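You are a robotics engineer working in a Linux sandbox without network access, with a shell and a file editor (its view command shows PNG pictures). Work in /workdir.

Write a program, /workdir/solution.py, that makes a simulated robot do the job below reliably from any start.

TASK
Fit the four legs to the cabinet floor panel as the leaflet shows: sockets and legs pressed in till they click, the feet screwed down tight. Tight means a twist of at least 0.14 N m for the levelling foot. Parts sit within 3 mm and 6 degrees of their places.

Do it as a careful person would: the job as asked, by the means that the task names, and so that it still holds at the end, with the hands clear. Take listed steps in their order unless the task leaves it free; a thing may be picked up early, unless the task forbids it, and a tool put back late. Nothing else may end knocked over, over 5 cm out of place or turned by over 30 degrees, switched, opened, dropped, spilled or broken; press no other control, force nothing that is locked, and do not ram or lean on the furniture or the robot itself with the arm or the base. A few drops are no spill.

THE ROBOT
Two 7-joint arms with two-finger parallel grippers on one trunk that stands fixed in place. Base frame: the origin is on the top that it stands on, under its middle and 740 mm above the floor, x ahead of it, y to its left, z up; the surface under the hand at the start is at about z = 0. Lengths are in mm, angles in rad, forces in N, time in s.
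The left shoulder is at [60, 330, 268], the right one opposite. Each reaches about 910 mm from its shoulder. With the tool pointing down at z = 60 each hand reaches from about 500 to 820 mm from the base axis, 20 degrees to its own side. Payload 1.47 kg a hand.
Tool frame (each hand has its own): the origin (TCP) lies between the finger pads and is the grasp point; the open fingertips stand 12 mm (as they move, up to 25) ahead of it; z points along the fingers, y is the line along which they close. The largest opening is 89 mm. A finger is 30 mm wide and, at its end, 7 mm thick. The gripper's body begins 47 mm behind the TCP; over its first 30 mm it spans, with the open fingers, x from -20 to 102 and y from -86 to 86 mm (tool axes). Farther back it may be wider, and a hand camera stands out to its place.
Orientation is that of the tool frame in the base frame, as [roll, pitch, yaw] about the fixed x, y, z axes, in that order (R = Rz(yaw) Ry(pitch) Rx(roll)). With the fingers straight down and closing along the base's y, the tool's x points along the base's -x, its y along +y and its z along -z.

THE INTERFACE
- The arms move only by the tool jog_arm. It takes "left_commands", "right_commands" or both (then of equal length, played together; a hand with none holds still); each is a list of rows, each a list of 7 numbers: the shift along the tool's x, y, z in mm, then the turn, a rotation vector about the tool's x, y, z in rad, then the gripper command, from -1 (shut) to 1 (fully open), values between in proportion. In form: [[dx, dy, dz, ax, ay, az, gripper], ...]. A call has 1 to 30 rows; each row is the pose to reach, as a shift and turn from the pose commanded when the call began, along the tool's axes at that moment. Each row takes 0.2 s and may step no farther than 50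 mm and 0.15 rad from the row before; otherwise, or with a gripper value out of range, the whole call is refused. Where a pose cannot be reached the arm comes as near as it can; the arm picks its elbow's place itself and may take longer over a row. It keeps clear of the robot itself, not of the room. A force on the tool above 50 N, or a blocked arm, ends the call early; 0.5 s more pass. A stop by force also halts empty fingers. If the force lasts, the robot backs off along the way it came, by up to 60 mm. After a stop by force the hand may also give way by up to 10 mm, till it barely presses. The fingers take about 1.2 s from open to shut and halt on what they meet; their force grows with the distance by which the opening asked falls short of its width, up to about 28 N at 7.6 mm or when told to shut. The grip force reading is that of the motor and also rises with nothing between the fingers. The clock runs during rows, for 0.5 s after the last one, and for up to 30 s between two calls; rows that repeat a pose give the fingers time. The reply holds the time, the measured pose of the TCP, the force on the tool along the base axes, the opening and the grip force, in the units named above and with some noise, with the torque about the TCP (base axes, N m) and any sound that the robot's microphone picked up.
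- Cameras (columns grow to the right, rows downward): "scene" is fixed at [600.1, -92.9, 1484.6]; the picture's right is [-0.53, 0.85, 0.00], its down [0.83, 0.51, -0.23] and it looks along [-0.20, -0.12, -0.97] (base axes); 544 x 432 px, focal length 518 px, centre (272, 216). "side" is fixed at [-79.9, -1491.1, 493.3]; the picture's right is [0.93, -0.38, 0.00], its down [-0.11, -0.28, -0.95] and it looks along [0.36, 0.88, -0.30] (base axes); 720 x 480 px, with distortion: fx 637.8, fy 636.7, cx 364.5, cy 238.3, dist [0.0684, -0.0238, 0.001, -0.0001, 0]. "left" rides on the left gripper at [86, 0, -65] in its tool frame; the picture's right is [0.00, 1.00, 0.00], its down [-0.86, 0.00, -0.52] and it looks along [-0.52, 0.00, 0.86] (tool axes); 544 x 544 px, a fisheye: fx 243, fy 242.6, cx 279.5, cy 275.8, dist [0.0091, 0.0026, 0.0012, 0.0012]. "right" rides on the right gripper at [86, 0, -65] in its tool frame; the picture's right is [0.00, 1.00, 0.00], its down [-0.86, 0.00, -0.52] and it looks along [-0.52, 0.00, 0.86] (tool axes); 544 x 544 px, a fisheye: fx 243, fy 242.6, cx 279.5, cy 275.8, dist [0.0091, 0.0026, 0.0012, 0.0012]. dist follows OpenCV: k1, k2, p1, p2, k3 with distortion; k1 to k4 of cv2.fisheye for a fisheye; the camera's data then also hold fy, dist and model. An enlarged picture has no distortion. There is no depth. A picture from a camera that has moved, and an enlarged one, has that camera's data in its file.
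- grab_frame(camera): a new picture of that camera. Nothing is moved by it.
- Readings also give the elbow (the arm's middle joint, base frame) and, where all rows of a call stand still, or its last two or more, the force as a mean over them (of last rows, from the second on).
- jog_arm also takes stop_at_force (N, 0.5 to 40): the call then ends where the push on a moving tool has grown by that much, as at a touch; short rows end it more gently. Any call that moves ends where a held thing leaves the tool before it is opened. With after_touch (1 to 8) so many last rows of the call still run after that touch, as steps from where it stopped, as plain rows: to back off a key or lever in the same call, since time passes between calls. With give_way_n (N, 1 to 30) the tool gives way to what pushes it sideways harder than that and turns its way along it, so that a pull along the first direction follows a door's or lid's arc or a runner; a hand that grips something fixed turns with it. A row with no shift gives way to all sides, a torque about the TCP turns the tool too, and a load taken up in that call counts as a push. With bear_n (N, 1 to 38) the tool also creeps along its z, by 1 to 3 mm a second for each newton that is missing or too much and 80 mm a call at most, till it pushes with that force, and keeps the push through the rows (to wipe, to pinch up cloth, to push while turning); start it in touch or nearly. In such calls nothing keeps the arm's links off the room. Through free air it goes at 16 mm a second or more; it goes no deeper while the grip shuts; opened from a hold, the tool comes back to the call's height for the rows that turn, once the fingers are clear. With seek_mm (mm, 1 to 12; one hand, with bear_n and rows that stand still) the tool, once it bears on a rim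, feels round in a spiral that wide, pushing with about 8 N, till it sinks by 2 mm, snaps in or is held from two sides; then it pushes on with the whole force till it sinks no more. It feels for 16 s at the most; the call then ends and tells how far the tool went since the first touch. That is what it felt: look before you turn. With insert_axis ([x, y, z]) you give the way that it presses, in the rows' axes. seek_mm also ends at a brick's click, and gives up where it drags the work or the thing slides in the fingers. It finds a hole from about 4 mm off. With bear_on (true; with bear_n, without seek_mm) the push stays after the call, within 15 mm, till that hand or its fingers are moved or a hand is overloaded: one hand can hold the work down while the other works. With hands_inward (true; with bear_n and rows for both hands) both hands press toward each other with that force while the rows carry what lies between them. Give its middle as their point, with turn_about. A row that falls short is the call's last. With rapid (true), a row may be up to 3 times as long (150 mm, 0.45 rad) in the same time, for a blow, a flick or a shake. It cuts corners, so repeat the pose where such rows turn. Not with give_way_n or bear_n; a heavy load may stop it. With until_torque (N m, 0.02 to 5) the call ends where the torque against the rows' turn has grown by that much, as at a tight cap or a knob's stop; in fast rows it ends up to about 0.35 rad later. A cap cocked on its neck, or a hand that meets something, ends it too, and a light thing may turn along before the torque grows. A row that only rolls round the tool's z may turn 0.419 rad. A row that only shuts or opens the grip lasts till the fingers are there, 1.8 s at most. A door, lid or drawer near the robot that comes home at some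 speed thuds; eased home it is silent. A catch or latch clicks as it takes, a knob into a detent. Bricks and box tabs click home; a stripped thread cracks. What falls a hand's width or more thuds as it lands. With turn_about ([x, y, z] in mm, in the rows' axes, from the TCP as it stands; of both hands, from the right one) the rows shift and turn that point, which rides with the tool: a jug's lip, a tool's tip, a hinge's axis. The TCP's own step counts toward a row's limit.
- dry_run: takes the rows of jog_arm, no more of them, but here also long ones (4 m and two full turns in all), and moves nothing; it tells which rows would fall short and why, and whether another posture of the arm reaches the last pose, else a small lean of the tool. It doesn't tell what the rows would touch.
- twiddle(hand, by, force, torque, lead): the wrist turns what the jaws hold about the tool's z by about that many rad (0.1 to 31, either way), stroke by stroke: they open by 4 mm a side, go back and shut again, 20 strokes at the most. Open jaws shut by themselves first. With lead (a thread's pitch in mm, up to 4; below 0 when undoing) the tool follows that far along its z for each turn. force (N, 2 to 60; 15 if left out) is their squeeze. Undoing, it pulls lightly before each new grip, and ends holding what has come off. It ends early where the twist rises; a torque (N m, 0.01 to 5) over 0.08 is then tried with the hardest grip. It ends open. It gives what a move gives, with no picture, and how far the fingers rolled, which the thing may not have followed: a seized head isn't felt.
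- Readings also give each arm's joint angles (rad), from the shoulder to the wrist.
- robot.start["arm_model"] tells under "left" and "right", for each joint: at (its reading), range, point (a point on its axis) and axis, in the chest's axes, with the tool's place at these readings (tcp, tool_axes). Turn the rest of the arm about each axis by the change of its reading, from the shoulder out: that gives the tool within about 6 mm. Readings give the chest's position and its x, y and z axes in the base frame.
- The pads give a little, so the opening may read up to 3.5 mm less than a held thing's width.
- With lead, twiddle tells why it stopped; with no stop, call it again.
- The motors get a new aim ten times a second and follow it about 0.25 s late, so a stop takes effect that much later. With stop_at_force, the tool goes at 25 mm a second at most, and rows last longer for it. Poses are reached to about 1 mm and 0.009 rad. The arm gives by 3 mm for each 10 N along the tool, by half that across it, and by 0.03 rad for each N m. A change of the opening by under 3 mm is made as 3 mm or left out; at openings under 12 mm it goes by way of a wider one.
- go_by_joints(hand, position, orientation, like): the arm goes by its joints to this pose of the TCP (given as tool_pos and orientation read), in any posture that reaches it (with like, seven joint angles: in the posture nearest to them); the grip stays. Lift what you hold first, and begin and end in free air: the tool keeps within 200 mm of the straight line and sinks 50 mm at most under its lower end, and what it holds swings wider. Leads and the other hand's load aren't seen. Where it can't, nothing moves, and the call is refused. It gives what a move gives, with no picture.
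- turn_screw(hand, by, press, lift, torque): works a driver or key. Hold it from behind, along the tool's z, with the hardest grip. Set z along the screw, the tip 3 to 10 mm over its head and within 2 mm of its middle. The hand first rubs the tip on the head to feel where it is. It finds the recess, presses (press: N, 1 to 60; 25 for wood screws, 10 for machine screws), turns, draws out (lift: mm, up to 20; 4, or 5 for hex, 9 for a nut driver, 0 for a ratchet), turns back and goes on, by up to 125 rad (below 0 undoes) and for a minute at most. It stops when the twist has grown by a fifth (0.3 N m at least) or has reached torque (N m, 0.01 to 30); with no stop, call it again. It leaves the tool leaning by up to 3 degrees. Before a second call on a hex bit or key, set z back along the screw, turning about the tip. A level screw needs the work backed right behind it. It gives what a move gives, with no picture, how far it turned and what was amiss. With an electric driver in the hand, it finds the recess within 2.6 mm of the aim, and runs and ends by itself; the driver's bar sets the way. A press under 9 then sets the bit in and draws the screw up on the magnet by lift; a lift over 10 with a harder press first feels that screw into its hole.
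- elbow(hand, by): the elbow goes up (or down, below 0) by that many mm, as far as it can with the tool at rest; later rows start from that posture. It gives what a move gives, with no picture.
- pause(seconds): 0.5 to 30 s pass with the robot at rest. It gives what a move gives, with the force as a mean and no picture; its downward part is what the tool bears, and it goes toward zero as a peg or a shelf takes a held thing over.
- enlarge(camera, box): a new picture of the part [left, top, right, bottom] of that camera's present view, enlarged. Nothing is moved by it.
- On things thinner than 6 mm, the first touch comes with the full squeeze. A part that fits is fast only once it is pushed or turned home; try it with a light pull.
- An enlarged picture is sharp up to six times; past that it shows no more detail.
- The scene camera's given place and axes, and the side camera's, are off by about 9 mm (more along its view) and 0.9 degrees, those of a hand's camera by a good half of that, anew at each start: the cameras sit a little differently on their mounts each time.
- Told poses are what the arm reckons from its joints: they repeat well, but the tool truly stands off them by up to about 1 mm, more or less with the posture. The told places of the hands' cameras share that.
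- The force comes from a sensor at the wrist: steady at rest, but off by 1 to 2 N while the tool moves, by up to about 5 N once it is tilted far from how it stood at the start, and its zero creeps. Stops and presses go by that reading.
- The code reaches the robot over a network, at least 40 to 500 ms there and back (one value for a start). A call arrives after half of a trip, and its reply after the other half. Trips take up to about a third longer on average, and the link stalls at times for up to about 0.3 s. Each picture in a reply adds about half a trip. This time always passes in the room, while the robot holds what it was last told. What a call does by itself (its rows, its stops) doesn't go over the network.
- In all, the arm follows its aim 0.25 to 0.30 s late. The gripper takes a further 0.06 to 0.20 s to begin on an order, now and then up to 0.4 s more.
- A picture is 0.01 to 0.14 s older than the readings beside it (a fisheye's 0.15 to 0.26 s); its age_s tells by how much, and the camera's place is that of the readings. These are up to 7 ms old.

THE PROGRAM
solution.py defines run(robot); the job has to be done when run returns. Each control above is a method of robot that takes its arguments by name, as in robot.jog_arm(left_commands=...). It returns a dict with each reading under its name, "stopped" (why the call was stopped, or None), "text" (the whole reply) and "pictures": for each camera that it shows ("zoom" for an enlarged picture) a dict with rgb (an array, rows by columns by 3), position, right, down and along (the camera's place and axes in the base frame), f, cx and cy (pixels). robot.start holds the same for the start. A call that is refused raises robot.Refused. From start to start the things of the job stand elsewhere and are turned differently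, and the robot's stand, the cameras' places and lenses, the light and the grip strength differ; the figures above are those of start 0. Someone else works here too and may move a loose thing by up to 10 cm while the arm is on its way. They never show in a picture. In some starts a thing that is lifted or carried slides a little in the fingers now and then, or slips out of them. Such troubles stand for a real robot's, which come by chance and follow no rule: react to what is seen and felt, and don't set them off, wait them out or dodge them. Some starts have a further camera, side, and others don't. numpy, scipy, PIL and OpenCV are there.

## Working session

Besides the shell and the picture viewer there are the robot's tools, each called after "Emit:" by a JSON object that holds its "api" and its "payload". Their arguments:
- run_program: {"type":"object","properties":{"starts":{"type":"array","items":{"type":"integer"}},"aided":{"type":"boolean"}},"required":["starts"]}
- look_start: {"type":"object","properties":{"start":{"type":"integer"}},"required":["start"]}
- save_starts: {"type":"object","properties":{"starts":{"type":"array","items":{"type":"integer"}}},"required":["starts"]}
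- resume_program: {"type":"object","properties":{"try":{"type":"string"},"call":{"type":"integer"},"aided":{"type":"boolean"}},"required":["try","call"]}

Start 0 reads:
t: 0.0
left_tool_pos: [388.1, -51.3, 329.5]
left_orientation: [3.142, 0.0, -3.141]
left_force: [0.0, 0.0, 0.0]
left_moment: [0.0, 0.0, 0.0]
left_gripper_width: 89.0
left_grasp_force: 0.0
left_joint angles: [0.77, 0.084, 0.096, 1.651, -0.007, 1.407, -2.274]
left_elbow: [111.0, 273.1, 556.1]
right_tool_pos: [195.4, -707.1, 297.7]
right_orientation: [3.142, 0.0, 3.141]
right_force: [0.0, 0.0, 0.0]
right_moment: [0.0, 0.0, 0.0]
right_gripper_width: 89.0
right_grasp_force: 0.1
right_joint angles: [-1.159, -0.265, -0.059, 2.115, -0.016, 1.292, 1.93]
right_elbow: [46.9, -307.1, 565.0]
chest position: [-0.0, -0.3, 268.0]
chest axes: [[1.0, 0.0004, 0.0], [-0.0004, 1.0, 0.0], [0.0, 0.0, 1.0]]
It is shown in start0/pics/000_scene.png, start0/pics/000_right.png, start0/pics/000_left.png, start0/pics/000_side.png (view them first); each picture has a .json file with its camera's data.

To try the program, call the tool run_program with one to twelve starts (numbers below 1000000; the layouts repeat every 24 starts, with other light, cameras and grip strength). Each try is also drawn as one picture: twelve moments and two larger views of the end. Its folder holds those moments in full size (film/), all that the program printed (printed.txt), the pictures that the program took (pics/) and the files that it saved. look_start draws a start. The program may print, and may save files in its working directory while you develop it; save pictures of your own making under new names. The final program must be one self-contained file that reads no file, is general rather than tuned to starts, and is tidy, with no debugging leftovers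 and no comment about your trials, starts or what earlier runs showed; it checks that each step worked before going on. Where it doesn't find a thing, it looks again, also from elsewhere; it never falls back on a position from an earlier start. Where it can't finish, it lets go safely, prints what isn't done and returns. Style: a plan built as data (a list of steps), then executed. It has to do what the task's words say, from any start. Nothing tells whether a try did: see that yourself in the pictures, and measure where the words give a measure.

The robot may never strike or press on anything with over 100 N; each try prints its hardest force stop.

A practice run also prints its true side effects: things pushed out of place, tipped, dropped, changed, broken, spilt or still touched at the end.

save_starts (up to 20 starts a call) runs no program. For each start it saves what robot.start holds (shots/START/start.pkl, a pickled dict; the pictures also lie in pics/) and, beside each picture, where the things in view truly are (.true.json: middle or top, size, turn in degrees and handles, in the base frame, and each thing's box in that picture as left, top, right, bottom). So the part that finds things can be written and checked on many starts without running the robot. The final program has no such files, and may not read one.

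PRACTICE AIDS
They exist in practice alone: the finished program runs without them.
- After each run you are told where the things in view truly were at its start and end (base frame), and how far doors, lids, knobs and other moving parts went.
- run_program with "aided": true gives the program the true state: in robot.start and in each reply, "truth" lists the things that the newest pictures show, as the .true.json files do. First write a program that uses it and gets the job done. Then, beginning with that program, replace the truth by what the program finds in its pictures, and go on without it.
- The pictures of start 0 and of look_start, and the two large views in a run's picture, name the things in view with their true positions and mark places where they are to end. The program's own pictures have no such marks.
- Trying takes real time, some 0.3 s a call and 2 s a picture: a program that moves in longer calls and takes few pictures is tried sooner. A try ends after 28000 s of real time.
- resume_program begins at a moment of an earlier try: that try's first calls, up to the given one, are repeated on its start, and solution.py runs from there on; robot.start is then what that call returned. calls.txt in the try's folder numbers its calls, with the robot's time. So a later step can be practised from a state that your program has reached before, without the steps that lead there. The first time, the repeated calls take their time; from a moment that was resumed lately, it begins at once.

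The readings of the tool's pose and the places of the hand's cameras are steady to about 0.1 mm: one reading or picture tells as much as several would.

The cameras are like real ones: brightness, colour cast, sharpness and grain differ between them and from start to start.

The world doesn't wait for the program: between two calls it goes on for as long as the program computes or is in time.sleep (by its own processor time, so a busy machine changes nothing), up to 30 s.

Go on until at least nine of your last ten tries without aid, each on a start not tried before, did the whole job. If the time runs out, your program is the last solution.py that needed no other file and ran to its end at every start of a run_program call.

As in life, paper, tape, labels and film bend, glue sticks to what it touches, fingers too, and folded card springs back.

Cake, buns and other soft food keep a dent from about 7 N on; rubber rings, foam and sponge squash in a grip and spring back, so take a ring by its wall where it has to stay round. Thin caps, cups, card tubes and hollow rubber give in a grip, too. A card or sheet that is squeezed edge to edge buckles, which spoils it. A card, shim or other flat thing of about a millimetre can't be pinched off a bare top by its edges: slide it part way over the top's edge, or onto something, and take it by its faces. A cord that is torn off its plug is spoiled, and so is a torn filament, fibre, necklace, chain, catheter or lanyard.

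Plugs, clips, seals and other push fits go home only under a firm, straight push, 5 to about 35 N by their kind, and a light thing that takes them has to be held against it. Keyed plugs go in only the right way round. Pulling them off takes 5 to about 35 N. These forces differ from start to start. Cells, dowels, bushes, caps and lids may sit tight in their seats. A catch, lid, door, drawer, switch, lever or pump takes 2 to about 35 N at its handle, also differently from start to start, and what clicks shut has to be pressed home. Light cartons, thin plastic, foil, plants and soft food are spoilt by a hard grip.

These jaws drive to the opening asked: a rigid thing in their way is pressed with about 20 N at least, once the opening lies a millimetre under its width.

```bash
cd /workdir; ls -laR . | head -60; cat start0/pics/*.json; nproc; free -g; python3 -c "import cv2, numpy, scipy; print(cv2.__version__, numpy.__version__, scipy.__version__)"
```

```text
.:
total 16
drwxr-xr-x  4 agent agent 4096 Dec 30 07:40 .
drwxr-xr-x 22 root  root  4096 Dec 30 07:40 ..
drwxr-xr-x  2 agent agent 4096 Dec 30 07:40 pics
drwxr-xr-x  3 agent agent 4096 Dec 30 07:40 start0

./pics:
total 8
drwxr-xr-x 2 agent agent 4096 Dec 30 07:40 .
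drwxr-xr-x 4 agent agent 4096 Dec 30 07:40 ..

./start0:
total 12
drwxr-xr-x 3 agent agent 4096 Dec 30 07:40 .
drwxr-xr-x 4 agent agent 4096 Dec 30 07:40 ..
drwxr-xr-x 2 agent agent 4096 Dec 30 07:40 pics

./start0/pics:
total 1660
drwxr-xr-x 2 agent agent   4096 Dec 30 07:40 .
drwxr-xr-x 3 agent agent   4096 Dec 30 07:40 ..
-rw-r--r-- 1 agent agent    268 Jan  1  1970 000_left.json
-rw-r--r-- 1 agent agent 381386 Jan  1  1970 000_left.png
-rw-r--r-- 1 agent agent    267 Jan  1  1970 000_right.json
-rw-r--r-- 1 agent agent 426172 Jan  1  1970 000_right.png
-rw-r--r-- 1 agent agent    194 Jan  1  1970 000_scene.json
-rw-r--r-- 1 agent agent 391195 Jan  1  1970 000_scene.png
-rw-r--r-- 1 agent agent    275 Jan  1  1970 000_side.json
-rw-r--r-- 1 agent agent 463416 Jan  1  1970 000_side.png
{"position": [300.9, -51.3, 393.5], "right": [-0.0006, 1.0, 0.0013], "down": [0.8564, -0.0001, 0.5165], "along": [0.5165, 0.0014, -0.8564], "f": 243.0, "cx": 279.5, "cy": 275.8, "fy": 242.6, "dist": [0.0091, 0.0026, 0.0012, 0.0012], "model": "fisheye", "age_s": 0.197}{"position": [109.0, -706.4, 361.7], "right": [0.0002, 1.0, 0.0016], "down": [0.8562, -0.001, 0.5166], "along": [0.5166, 0.0012, -0.8562], "f": 243.0, "cx": 279.5, "cy": 275.8, "fy": 242.6, "dist": [0.0091, 0.0026, 0.0012, 0.0012], "model": "fisheye", "age_s": 0.194}{"position": [600.1, -92.9, 1484.6], "right": [-0.5271, 0.8498, 0.0], "down": [0.8268, 0.5129, -0.2308], "along": [-0.1962, -0.1217, -0.973], "f": 518.0, "cx": 272.0, "cy": 216.0, "age_s": 0.13}{"position": [-79.9, -1491.1, 493.3], "right": [0.9256, -0.3784, 0.0], "down": [-0.1137, -0.2781, -0.9538], "along": [0.3609, 0.8829, -0.3004], "f": 637.8, "cx": 364.5, "cy": 238.3, "fy": 636.7, "dist": [0.0684, -0.0238, 0.001, -0.0001, 0], "model": "radial", "age_s": 0.122}2
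               total        used        free      shared  buff/cache   available
Mem:               3           0           3           0           0           3
Swap:              0           0           0
4.12.0 2.3.5 1.16.1
```

View /workdir/start0/pics/000_scene.png

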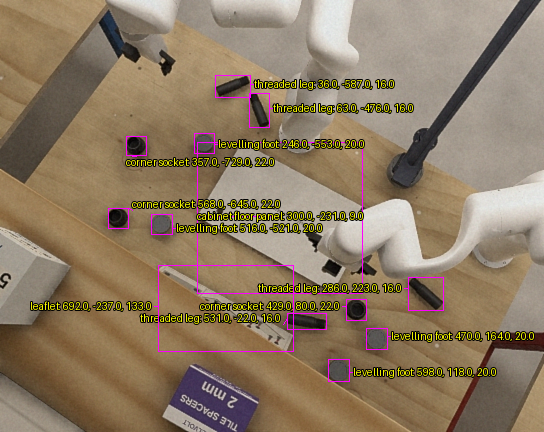

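View /workdir/start0/pics/000_right.png

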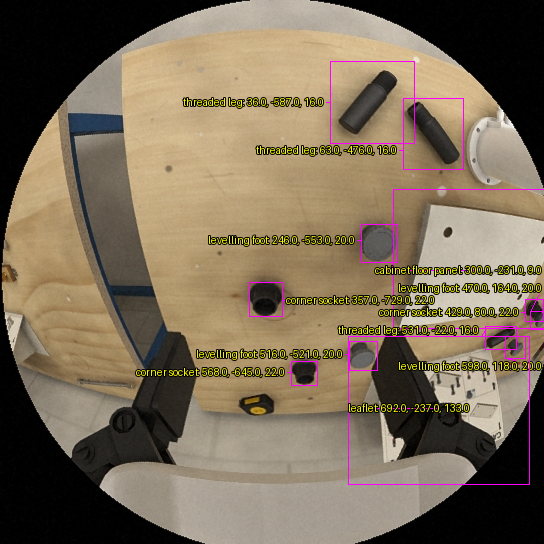

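View /workdir/start0/pics/000_left.png

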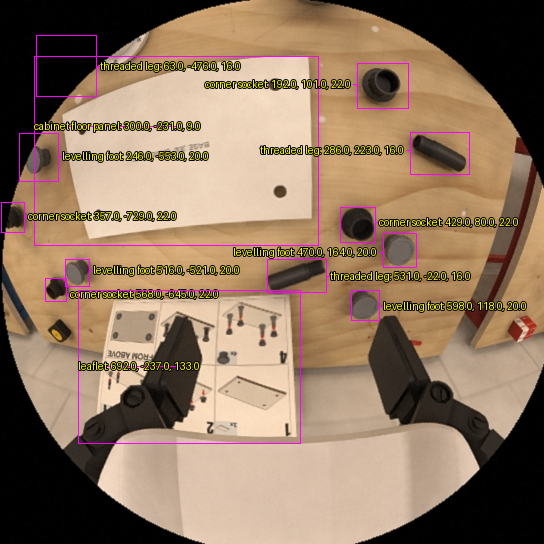

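View /workdir/start0/pics/000_side.png

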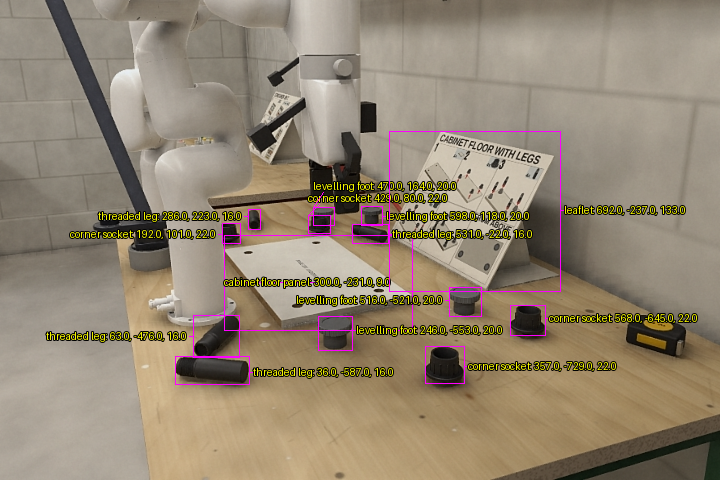

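Emit:
{"api": "save_starts", "payload": {"starts": [0,1,2,3,4,5,6,7,8,9,10,11,12,13,14,15,16,17,18,19]}}

```text
shots/0: start.pkl, pics/000_scene.true.json, pics/000_right.true.json, pics/000_left.true.json, pics/000_side.true.json
shots/1: start.pkl, pics/000_scene.true.json, pics/000_right.true.json, pics/000_left.true.json, pics/000_side.true.json
shots/2: start.pkl, pics/000_scene.true.json, pics/000_right.true.json, pics/000_left.true.json, pics/000_side.true.json
shots/3: start.pkl, pics/000_scene.true.json, pics/000_right.true.json, pics/000_left.true.json, pics/000_side.true.json
shots/4: start.pkl, pics/000_scene.true.json, pics/000_right.true.json, pics/000_left.true.json, pics/000_side.true.json
shots/5: start.pkl, pics/000_scene.true.json, pics/000_right.true.json, pics/000_left.true.json, pics/000_side.true.json
shots/6: start.pkl, pics/000_scene.true.json, pics/000_right.true.json, pics/000_left.true.json, pics/000_side.true.json
shots/7: start.pkl, pics/000_scene.true.json, pics/000_right.true.json, pics/000_left.true.json, pics/000_side.true.json
shots/8: start.pkl, pics/000_scene.true.json, pics/000_right.true.json, pics/000_left.true.json, pics/000_side.true.json
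shots/9: start.pkl, pics/000_scene.true.json, pics/000_right.true.json, pics/000_left.true.json, pics/000_side.true.json
shots/10: start.pkl, pics/000_scene.true.json, pics/000_right.true.json, pics/000_left.true.json, pics/000_side.true.json
shots/11: start.pkl, pics/000_scene.true.json, pics/000_right.true.json, pics/000_left.true.json, pics/000_side.true.json
shots/12: start.pkl, pics/000_scene.true.json, pics/000_right.true.json, pics/000_left.true.json, pics/000_side.true.json
shots/13: start.pkl, pics/000_scene.true.json, pics/000_right.true.json, pics/000_left.true.json, pics/000_side.true.json
shots/14: start.pkl, pics/000_scene.true.json, pics/000_right.true.json, pics/000_left.true.json, pics/000_side.true.json
shots/15: start.pkl, pics/000_scene.true.json, pics/000_right.true.json, pics/000_left.true.json, pics/000_side.true.json
shots/16: start.pkl, pics/000_scene.true.json, pics/000_right.true.json, pics/000_left.true.json, pics/000_side.true.json
shots/17: start.pkl, pics/000_scene.true.json, pics/000_right.true.json, pics/000_left.true.json, pics/000_side.true.json
shots/18: start.pkl, pics/000_scene.true.json, pics/000_right.true.json, pics/000_left.true.json, pics/000_side.true.json
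shots/19: start.pkl, pics/000_scene.true.json, pics/000_right.true.json, pics/000_left.true.json, pics/000_side.true.json
```

```bash
cd /workdir; ls -R shots | head -40; cat shots/0/pics/*scene.true.json; python3 -c "
import pickle
s=pickle.load(open('shots/0/start.pkl','rb'))
for k,v in s.items():
    if k!='pictures': print(k, v)
for k,v in s['pictures'].items(): print(k,{a:b for a,b in v.items() if a!='rgb'})
"
```

```text
shots:
0
1
10
11
12
13
14
15
16
17
18
19
2
3
4
5
6
7
8
9

shots/0:
pics
start.pkl

shots/0/pics:
000_left.json
000_left.png
000_left.true.json
000_right.json
000_right.png
000_right.true.json
000_scene.json
000_scene.png
000_scene.true.json
000_side.json
000_side.png
000_side.true.json

{"time_s": 0.0, "things": [{"name": "cabinet floor panel", "centre": [300.0, -231.0, 9.0], "size": [450.0, 264.0, 18.0], "yaw": -88.0, "tilt": 0, "foot_top_z": [0.0, 18.0], "box": [197, 142, 362, 293]}, {"name": "corner socket", "centre": [192.0, 101.0, 22.0], "size": [58.0, 58.0, 44.0], "yaw": -10.0, "tilt": 0, "foot_top_z": [0.0, 44.0]}, {"name": "threaded leg", "centre": [531.0, -22.0, 16.0], "size": [33.0, 33.0, 105.0], "yaw": 112.0, "tilt": 90, "foot_top_z": [0.0, 33.0], "box": [287, 313, 326, 329]}, {"name": "levelling foot", "centre": [598.0, 118.0, 20.0], "size": [57.0, 57.0, 40.0], "yaw": -113.0, "tilt": 0, "foot_top_z": [0.0, 40.0], "box": [328, 359, 349, 381]}, {"name": "corner socket", "centre": [357.0, -729.0, 22.0], "size": [58.0, 58.0, 44.0], "yaw": -16.0, "tilt": 0, "foot_top_z": [0.0, 44.0], "box": [126, 136, 146, 155]}, {"name": "threaded leg", "centre": [63.0, -476.0, 16.0], "size": [33.0, 33.0, 105.0], "yaw": -128.0, "tilt": 90, "foot_top_z": [0.0, 33.0], "box": [249, 93, 269, 127]}, {"name": "levelling foot", "centre": [246.0, -553.0, 20.0], "size":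 [57.0, 57.0, 40.0], "yaw": 96.0, "tilt": 0, "foot_top_z": [0.0, 40.0], "box": [194, 133, 214, 153]}, {"name": "corner socket", "centre": [429.0, 80.0, 22.0], "size": [58.0, 58.0, 44.0], "yaw": -22.0, "tilt": 0, "foot_top_z": [0.0, 44.0], "box": [346, 299, 366, 320]}, {"name": "threaded leg", "centre": [286.0, 223.0, 16.0], "size": [33.0, 33.0, 105.0], "yaw": -102.0, "tilt": 90, "foot_top_z": [0.0, 33.0], "box": [408, 277, 443, 310]}, {"name": "levelling foot", "centre": [470.0, 164.0, 20.0], "size": [57.0, 57.0, 40.0], "yaw": -5.0, "tilt": 0, "foot_top_z": [0.0, 40.0], "box": [366, 328, 387, 349]}, {"name": "corner socket", "centre": [568.0, -645.0, 22.0], "size": [58.0, 58.0, 44.0], "yaw": 138.0, "tilt": 0, "foot_top_z": [0.0, 44.0], "box": [108, 208, 128, 228]}, {"name": "threaded leg", "centre": [36.0, -587.0, 16.0], "size": [33.0, 33.0, 105.0], "yaw": 146.0, "tilt": 90, "foot_top_z": [0.0, 33.0], "box": [215, 75, 250, 97]}, {"name": "levelling foot", "centre": [516.0, -521.0, 20.0], "size": [57.0, 57.0, 40.0], "yaw": -93.0, "tilt": 0, "foot_top_z": [0.0, 40.0], "box": [151, 214, 172, 234]}, {"name": "leaflet", "centre": [692.0, -237.0, 133.0], "size": [420.0, 193.0, 265.0], "yaw": -86.0, "tilt": 0, "foot_top_z": [0.0, 265.0], "box": [158, 265, 293, 351]}]}stopped None
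text t: 0.0
left_tool_pos: [388.1, -51.3, 329.5]
left_orientation: [3.142, 0.0, -3.141]
left_force: [0.0, 0.0, 0.0]
left_moment: [0.0, 0.0, 0.0]
left_gripper_width: 89.0
left_grasp_force: 0.0
left_joint angles: [0.77, 0.084, 0.096, 1.651, -0.007, 1.407, -2.274]
left_elbow: [111.0, 273.1, 556.1]
right_tool_pos: [195.4, -707.1, 297.7]
right_orientation: [3.142, 0.0, 3.141]
right_force: [0.0, 0.0, 0.0]
right_moment: [0.0, 0.0, 0.0]
right_gripper_width: 89.0
right_grasp_force: 0.1
right_joint angles: [-1.159, -0.265, -0.059, 2.115, -0.016, 1.292, 1.93]
right_elbow: [46.9, -307.1, 565.0]
chest position: [-0.0, -0.3, 268.0]
chest axes: [[1.0, 0.0004, 0.0], [-0.0004, 1.0, 0.0], [0.0, 0.0, 1.0]]
t 0.0
left_tool_pos [388.1, -51.3, 329.5]
left_orientation [3.142, 0.0, -3.141]
left_force [0.0, 0.0, 0.0]
left_moment [0.0, 0.0, 0.0]
left_gripper_width 89.0
left_grasp_force 0.0
left_joint angles [0.77, 0.084, 0.096, 1.651, -0.007, 1.407, -2.274]
left_elbow [111.0, 273.1, 556.1]
right_tool_pos [195.4, -707.1, 297.7]
right_orientation [3.142, 0.0, 3.141]
right_force [0.0, 0.0, 0.0]
right_moment [0.0, 0.0, 0.0]
right_gripper_width 89.0
right_grasp_force 0.1
right_joint angles [-1.159, -0.265, -0.059, 2.115, -0.016, 1.292, 1.93]
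right_elbow [46.9, -307.1, 565.0]
chest position [-0.0, -0.3, 268.0]
chest axes [[1.0, 0.0004, 0.0], [-0.0004, 1.0, 0.0], [0.0, 0.0, 1.0]]
arm_model {'left': {'at': [0.77021, 0.08343, 0.09529, 1.65161, -0.00768, 1.40691, -2.27486], 'range': [[-3.05433, 3.05433], [-2.02458, 2.05949], [-3.05433, 3.05433], [-0.05236, 3.15905], [-3.05433, 3.05433], [-1.65806, 3.10669], [-3.05433, 3.05433]], 'point': [[60.0, 330.0, 0.0], [60.0, 330.0, 0.0], [77.5, 313.0, 292.0], [111.4, 273.2, 287.7], [338.9, 6.4, 308.2], [338.9, 6.4, 308.2], [388.1, -51.5, 211.2]], 'axis': [[0.0, 0.0, -1.0], [0.6962, 0.7178, 0.0], [-0.0598, 0.058, -0.9965], [0.7611, 0.6486, -0.0079], [-0.6389, 0.7518, 0.1632], [0.762, 0.6476, -0.0004], [0.0003, 0.0002, 1.0]], 'slides': [False, False, False, False, False, False, False], 'tcp': [388.1, -51.5, 61.4], 'tool_axes': [[-1.0, -0.0004, 0.0003], [-0.0004, 1.0, -0.0002], [-0.0003, -0.0002, -1.0]]}, 'right': {'at': [-1.15907, -0.26546, -0.06004, 2.11534, -0.01623, 1.29154, 1.92964], 'range': [[-3.05433, 3.05433], [-2.02458, 2.05949], [-3.05433, 3.05433], [-0.05236, 3.15905], [-3.05433, 3.05433], [-1.65806, 3.10669], [-3.05433, 3.05433]], 'point': [[60.0, -330.0, 0.0], [60.0, -330.0, 0.0], [29.2, -259.5, 282.8], [46.6, -307.1, 296.5], [168.3, -635.9, 276.5], [168.3, -635.9, 276.5], [195.0, -707.1, 179.5]], 'axis': [[0.0, 0.0, 1.0], [0.9165, 0.4001, 0.0], [-0.105, 0.2405, 0.965], [0.938, 0.3463, 0.0158], [0.337, -0.9002, -0.2758], [0.9366, 0.3505, 0.0002], [0.0002, 0.0002, -1.0]], 'slides': [False, False, False, False, False, False, False], 'tcp': [195.0, -707.1, 29.7], 'tool_axes': [[-1.0, 0.0006, -0.0002], [0.0006, 1.0, 0.0002], [0.0002, 0.0002, -1.0]]}}
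scene {'position': array([ 600.1,  -92.9, 1484.6]), 'right': array([-0.5271,  0.8498,  0.    ]), 'down': array([ 0.8268,  0.5129, -0.2308]), 'along': array([-0.1962, -0.1217, -0.973 ]), 'f': 518.0, 'cx': 272.0, 'cy': 216.0, 'age_s': 0.13}
right {'position': array([ 109. , -706.4,  361.7]), 'right': array([2.0e-04, 1.0e+00, 1.6e-03]), 'down': array([ 0.8562, -0.001 ,  0.5166]), 'along': array([ 0.5166,  0.0012, -0.8562]), 'f': 243.0, 'cx': 279.5, 'cy': 275.8, 'fy': 242.6, 'dist': array([0.0091, 0.0026, 0.0012, 0.0012]), 'model': 'fisheye', 'age_s': 0.194}
left {'position': array([300.9, -51.3, 393.5]), 'right': array([-6.0e-04,  1.0e+00,  1.3e-03]), 'down': array([ 8.564e-01, -1.000e-04,  5.165e-01]), 'along': array([ 0.5165,  0.0014, -0.8564]), 'f': 243.0, 'cx': 279.5, 'cy': 275.8, 'fy': 242.6, 'dist': array([0.0091, 0.0026, 0.0012, 0.0012]), 'model': 'fisheye', 'age_s': 0.197}
side {'position': array([  -79.9, -1491.1,   493.3]), 'right': array([ 0.9256, -0.3784,  0.    ]), 'down': array([-0.1137, -0.2781, -0.9538]), 'along': array([ 0.3609,  0.8829, -0.3004]), 'f': 637.8, 'cx': 364.5, 'cy': 238.3, 'fy': 636.7, 'dist': array([ 0.0684, -0.0238,  0.001 , -0.0001,  0.    ]), 'model': 'radial', 'age_s': 0.122}
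```

Emit:
{"api": "save_starts", "payload": {"starts": [20,21,22,23,24,25,26,27,28,29,30,31,32,33,34,35,36,37,38,39]}}

```text
shots/20: start.pkl, pics/000_scene.true.json, pics/000_right.true.json, pics/000_left.true.json, pics/000_side.true.json
shots/21: start.pkl, pics/000_scene.true.json, pics/000_right.true.json, pics/000_left.true.json, pics/000_side.true.json
shots/22: start.pkl, pics/000_scene.true.json, pics/000_right.true.json, pics/000_left.true.json, pics/000_side.true.json
shots/23: start.pkl, pics/000_scene.true.json, pics/000_right.true.json, pics/000_left.true.json, pics/000_side.true.json
shots/24: start.pkl, pics/000_scene.true.json, pics/000_right.true.json, pics/000_left.true.json, pics/000_side.true.json
shots/25: start.pkl, pics/000_scene.true.json, pics/000_right.true.json, pics/000_left.true.json, pics/000_side.true.json
shots/26: start.pkl, pics/000_scene.true.json, pics/000_right.true.json, pics/000_left.true.json, pics/000_side.true.json
shots/27: start.pkl, pics/000_scene.true.json, pics/000_right.true.json, pics/000_left.true.json, pics/000_side.true.json
shots/28: start.pkl, pics/000_scene.true.json, pics/000_right.true.json, pics/000_left.true.json, pics/000_side.true.json
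shots/29: start.pkl, pics/000_scene.true.json, pics/000_right.true.json, pics/000_left.true.json, pics/000_side.true.json
shots/30: start.pkl, pics/000_scene.true.json, pics/000_right.true.json, pics/000_left.true.json, pics/000_side.true.json
shots/31: start.pkl, pics/000_scene.true.json, pics/000_right.true.json, pics/000_left.true.json, pics/000_side.true.json
shots/32: start.pkl, pics/000_scene.true.json, pics/000_right.true.json, pics/000_left.true.json, pics/000_side.true.json
shots/33: start.pkl, pics/000_scene.true.json, pics/000_right.true.json, pics/000_left.true.json, pics/000_side.true.json
shots/34: start.pkl, pics/000_scene.true.json, pics/000_right.true.json, pics/000_left.true.json, pics/000_side.true.json
shots/35: start.pkl, pics/000_scene.true.json, pics/000_right.true.json, pics/000_left.true.json, pics/000_side.true.json
shots/36: start.pkl, pics/000_scene.true.json, pics/000_right.true.json, pics/000_left.true.json, pics/000_side.true.json
shots/37: start.pkl, pics/000_scene.true.json, pics/000_right.true.json, pics/000_left.true.json, pics/000_side.true.json
shots/38: start.pkl, pics/000_scene.true.json, pics/000_right.true.json, pics/000_left.true.json, pics/000_side.true.json
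shots/39: start.pkl, pics/000_scene.true.json, pics/000_right.true.json, pics/000_left.true.json, pics/000_side.true.json
```

```bash
cd /workdir; cat > montage.py <<'E'
import sys, numpy as np
from PIL import Image, ImageDraw
def montage(files, out, cols, size=None, labels=None):
    ims=[Image.open(f).convert('RGB') if isinstance(f,str) else Image.fromarray(f) for f in files]
    if size: ims=[i.resize(size, Image.LANCZOS) for i in ims]
    w=max(i.width for i in ims); h=max(i.height for i in ims)
    rows=(len(ims)+cols-1)//cols
    M=Image.new('RGB',(w*cols,h*rows))
    d=ImageDraw.Draw(M)
    for k,i in enumerate(ims):
        M.paste(i,((k%cols)*w,(k//cols)*h))
        if labels: d.text(((k%cols)*w+3,(k//cols)*h+3),str(labels[k]),fill=(255,0,0))
    M.save(out)
E
python3 -c "
from montage import *
montage([f'shots/{i}/pics/000_scene.png' for i in range(12)],'m1.png',3,labels=range(12))
montage([f'shots/{i}/pics/000_scene.png' for i in range(12,24)],'m2.png',3,labels=range(12,24))
"
cat > solution.py <<'E'
import numpy as np
def run(robot):
    print(robot.start.keys())
    print(robot.start.get('truth'))
    r=robot.enlarge(camera='side', box=[390,120,570,300])
    print(r.keys(), r['text'])
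    r=robot.enlarge(camera='side', box=[410,140,490,220])
    r=robot.enlarge(camera='side', box=[470,150,550,230])
    r=robot.enlarge(camera='side', box=[390,190,470,270])
    r=robot.enlarge(camera='side', box=[440,210,520,290])
    r=robot.enlarge(camera='side', box=[160,300,280,390])
    r=robot.enlarge(camera='side', box=[410,330,480,400])
    r=robot.enlarge(camera='side', box=[300,300,370,370])
    r=robot.enlarge(camera='left', box=[80,280,310,450])
    print({k:v for k,v in r['pictures']['zoom'].items() if k!='rgb'}, r['pictures']['zoom']['rgb'].shape)
E
```

```text
(no output)
```

Emit:
{"api": "run_program", "payload": {"starts": [0], "aided": true}}

```text
start 0: the program ran to its end; ended at 2 s after 9 calls; force stops 0; side effects: none; picture: runs/003_start0/film.png
truly, at the start (base frame, mm): cabinet floor panel middle [300.0, -231.0, 9.0], turned -88.0 degrees; corner socket middle [192.0, 101.0, 22.0], turned -10.0 degrees; threaded leg middle [531.0, -22.0, 16.0], turned 112.0 degrees; levelling foot middle [598.0, 118.0, 20.0], turned -113.0 degrees; corner socket middle [357.0, -729.0, 22.0], turned -16.0 degrees; threaded leg middle [63.0, -476.0, 16.0], turned -128.0 degrees; levelling foot middle [246.0, -553.0, 20.0], turned 96.0 degrees; corner socket middle [429.0, 80.0, 22.0], turned -22.0 degrees; threaded leg middle [286.0, 223.0, 16.0], turned -102.0 degrees; levelling foot middle [470.0, 164.0, 20.0], turned -5.0 degrees; corner socket middle [568.0, -645.0, 22.0], turned 138.0 degrees; threaded leg middle [36.0, -587.0, 16.0], turned 146.0 degrees; levelling foot middle [516.0, -521.0, 20.0], turned -93.0 degrees; leaflet middle [692.0, -237.0, 133.0], turned -86.0 degrees
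truly, at the end (base frame, mm): cabinet floor panel middle [300.0, -231.0, 9.0], turned -88.0 degrees; corner socket middle [192.0, 101.0, 22.0], turned -10.0 degrees; threaded leg middle [531.0, -22.0, 16.0], turned 112.0 degrees; levelling foot middle [598.0, 118.0, 20.0], turned -113.0 degrees; corner socket middle [357.0, -729.0, 22.0], turned -16.0 degrees; threaded leg middle [63.0, -476.0, 16.0], turned -128.0 degrees; levelling foot middle [246.0, -553.0, 20.0], turned 96.0 degrees; corner socket middle [429.0, 80.0, 22.0], turned -22.0 degrees; threaded leg middle [286.0, 223.0, 16.0], turned -102.0 degrees; levelling foot middle [470.0, 164.0, 20.0], turned -5.0 degrees; corner socket middle [568.0, -645.0, 22.0], turned 138.0 degrees; threaded leg middle [36.0, -587.0, 16.0], turned 146.0 degrees; levelling foot middle [516.0, -521.0, 20.0], turned -93.0 degrees; leaflet middle [692.0, -237.0, 133.0], turned -86.0 degrees
th', 'right_grasp_force', 'right_joint angles', 'right_elbow', 'chest position', 'chest axes', 'truth', 'pictures', 'arm_model'])
[{'name': 'cabinet floor panel', 'centre': [300.0, -231.0, 9.0], 'size': [450.0, 264.0, 18.0], 'yaw': -88.0, 'tilt': 0, 'foot_top_z': [0.0, 18.0]}, {'name': 'corner socket', 'centre': [192.0, 101.0, 22.0], 'size': [58.0, 58.0, 44.0], 'yaw': -10.0, 'tilt': 0, 'foot_top_z': [0.0, 44.0]}, {'name': 'threaded leg', 'centre': [531.0, -22.0, 16.0], 'size': [33.0, 33.0, 105.0], 'yaw': 112.0, 'tilt': 90, 'foot_top_z': [0.0, 33.0]}, {'name': 'levelling foot', 'centre': [598.0, 118.0, 20.0], 'size': [57.0, 57.0, 40.0], 'yaw': -113.0, 'tilt': 0, 'foot_top_z': [0.0, 40.0]}, {'name': 'corner socket', 'centre': [357.0, -729.0, 22.0], 'size': [58.0, 58.0, 44.0], 'yaw': -16.0, 'tilt': 0, 'foot_top_z': [0.0, 44.0]}, {'name': 'threaded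 leg', 'centre': [63.0, -476.0, 16.0], 'size': [33.0, 33.0, 105.0], 'yaw': -128.0, 'tilt': 90, 'foot_top_z': [0.0, 33.0]}, {'name': 'levelling foot', 'centre': [246.0, -553.0, 20.0], 'size': [57.0, 57.0, 40.0], 'yaw': 96.0, 'tilt': 0, 'foot_top_z': [0.0, 40.0]}, {'name': 'corner socket', 'centre': [429.0, 80.0, 22.0], 'size': [58.0, 58.0, 44.0], 'yaw': -22.0, 'tilt': 0, 'foot_top_z': [0.0, 44.0]}, {'name': 'threaded leg', 'centre': [286.0, 223.0, 16.0], 'size': [33.0, 33.0, 105.0], 'yaw': -102.0, 'tilt': 90, 'foot_top_z': [0.0, 33.0]}, {'name': 'levelling foot', 'centre': [470.0, 164.0, 20.0], 'size': [57.0, 57.0, 40.0], 'yaw': -5.0, 'tilt': 0, 'foot_top_z': [0.0, 40.0]}, {'name': 'corner socket', 'centre': [568.0, -645.0, 22.0], 'size': [58.0, 58.0, 44.0], 'yaw': 138.0, 'tilt': 0, 'foot_top_z': [0.0, 44.0]}, {'name': 'threaded leg', 'centre': [36.0, -587.0, 16.0], 'size': [33.0, 33.0, 105.0], 'yaw': 146.0, 'tilt': 90, 'foot_top_z': [0.0, 33.0]}, {'name': 'levelling foot', 'centre': [516.0, -521.0, 20.0], 'size': [57.0, 57.0, 40.0], 'yaw': -93.0, 'tilt': 0, 'foot_top_z': [0.0, 40.0]}, {'name': 'leaflet', 'centre': [692.0, -237.0, 133.0], 'size': [420.0, 193.0, 265.0], 'yaw': -86.0, 'tilt': 0, 'foot_top_z': [0.0, 265.0]}]
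dict_keys(['stopped', 'text', '2.68 times; it has an f, cx and cy of its own', 'truth', 'pictures']) 2.68 times; it has an f, cx and cy of its own
{'position': array([300.9, -51.3, 393.5]), 'right': array([-5.0e-04,  1.0e+00,  1.3e-03]), 'down': array([ 8.564e-01, -2.000e-04,  5.165e-01]), 'along': array([ 0.5165,  0.0014, -0.8564]), 'f': 354.8, 'cx': 489.8, 'cy': 54.5, 'age_s': 0.187} (544, 544, 3)
```

```bash
cd /workdir; ls -R runs; cat runs/003_start0/calls.txt; python3 -c "
from montage import *
import glob
f=sorted(glob.glob('runs/003_start0/pics/*zoom*.png'))
print(f)
montage(f,'m3.png',3)
"
```

```text
runs:
003_start0

runs/003_start0:
calls.txt
film
film.png
pics
printed.txt
solution.py

runs/003_start0/film:
00_0s.png
01_0s.png
02_0s.png
03_0s.png
04_0s.png
05_0s.png
06_2s.png
07_2s.png
08_2s.png
09_2s.png
10_2s.png
11_2s.png

runs/003_start0/pics:
000_left.json
000_left.png
000_right.json
000_right.png
000_scene.json
000_scene.png
000_side.json
000_side.png
001_zoom.json
001_zoom.png
002_zoom.json
002_zoom.png
003_zoom.json
003_zoom.png
004_zoom.json
004_zoom.png
005_zoom.json
005_zoom.png
006_zoom.json
006_zoom.png
007_zoom.json
007_zoom.png
008_zoom.json
008_zoom.png
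009_zoom.json
009_zoom.png
1 0.1 s enlarge
2 0.3 s enlarge
3 0.4 s enlarge
4 0.6 s enlarge
5 0.8 s enlarge
6 0.9 s enlarge
7 1.1 s enlarge
8 1.2 s enlarge
9 1.4 s enlarge
['runs/003_start0/pics/001_zoom.png', 'runs/003_start0/pics/002_zoom.png', 'runs/003_start0/pics/003_zoom.png', 'runs/003_start0/pics/004_zoom.png', 'runs/003_start0/pics/005_zoom.png', 'runs/003_start0/pics/006_zoom.png', 'runs/003_start0/pics/007_zoom.png', 'runs/003_start0/pics/008_zoom.png', 'runs/003_start0/pics/009_zoom.png']
```

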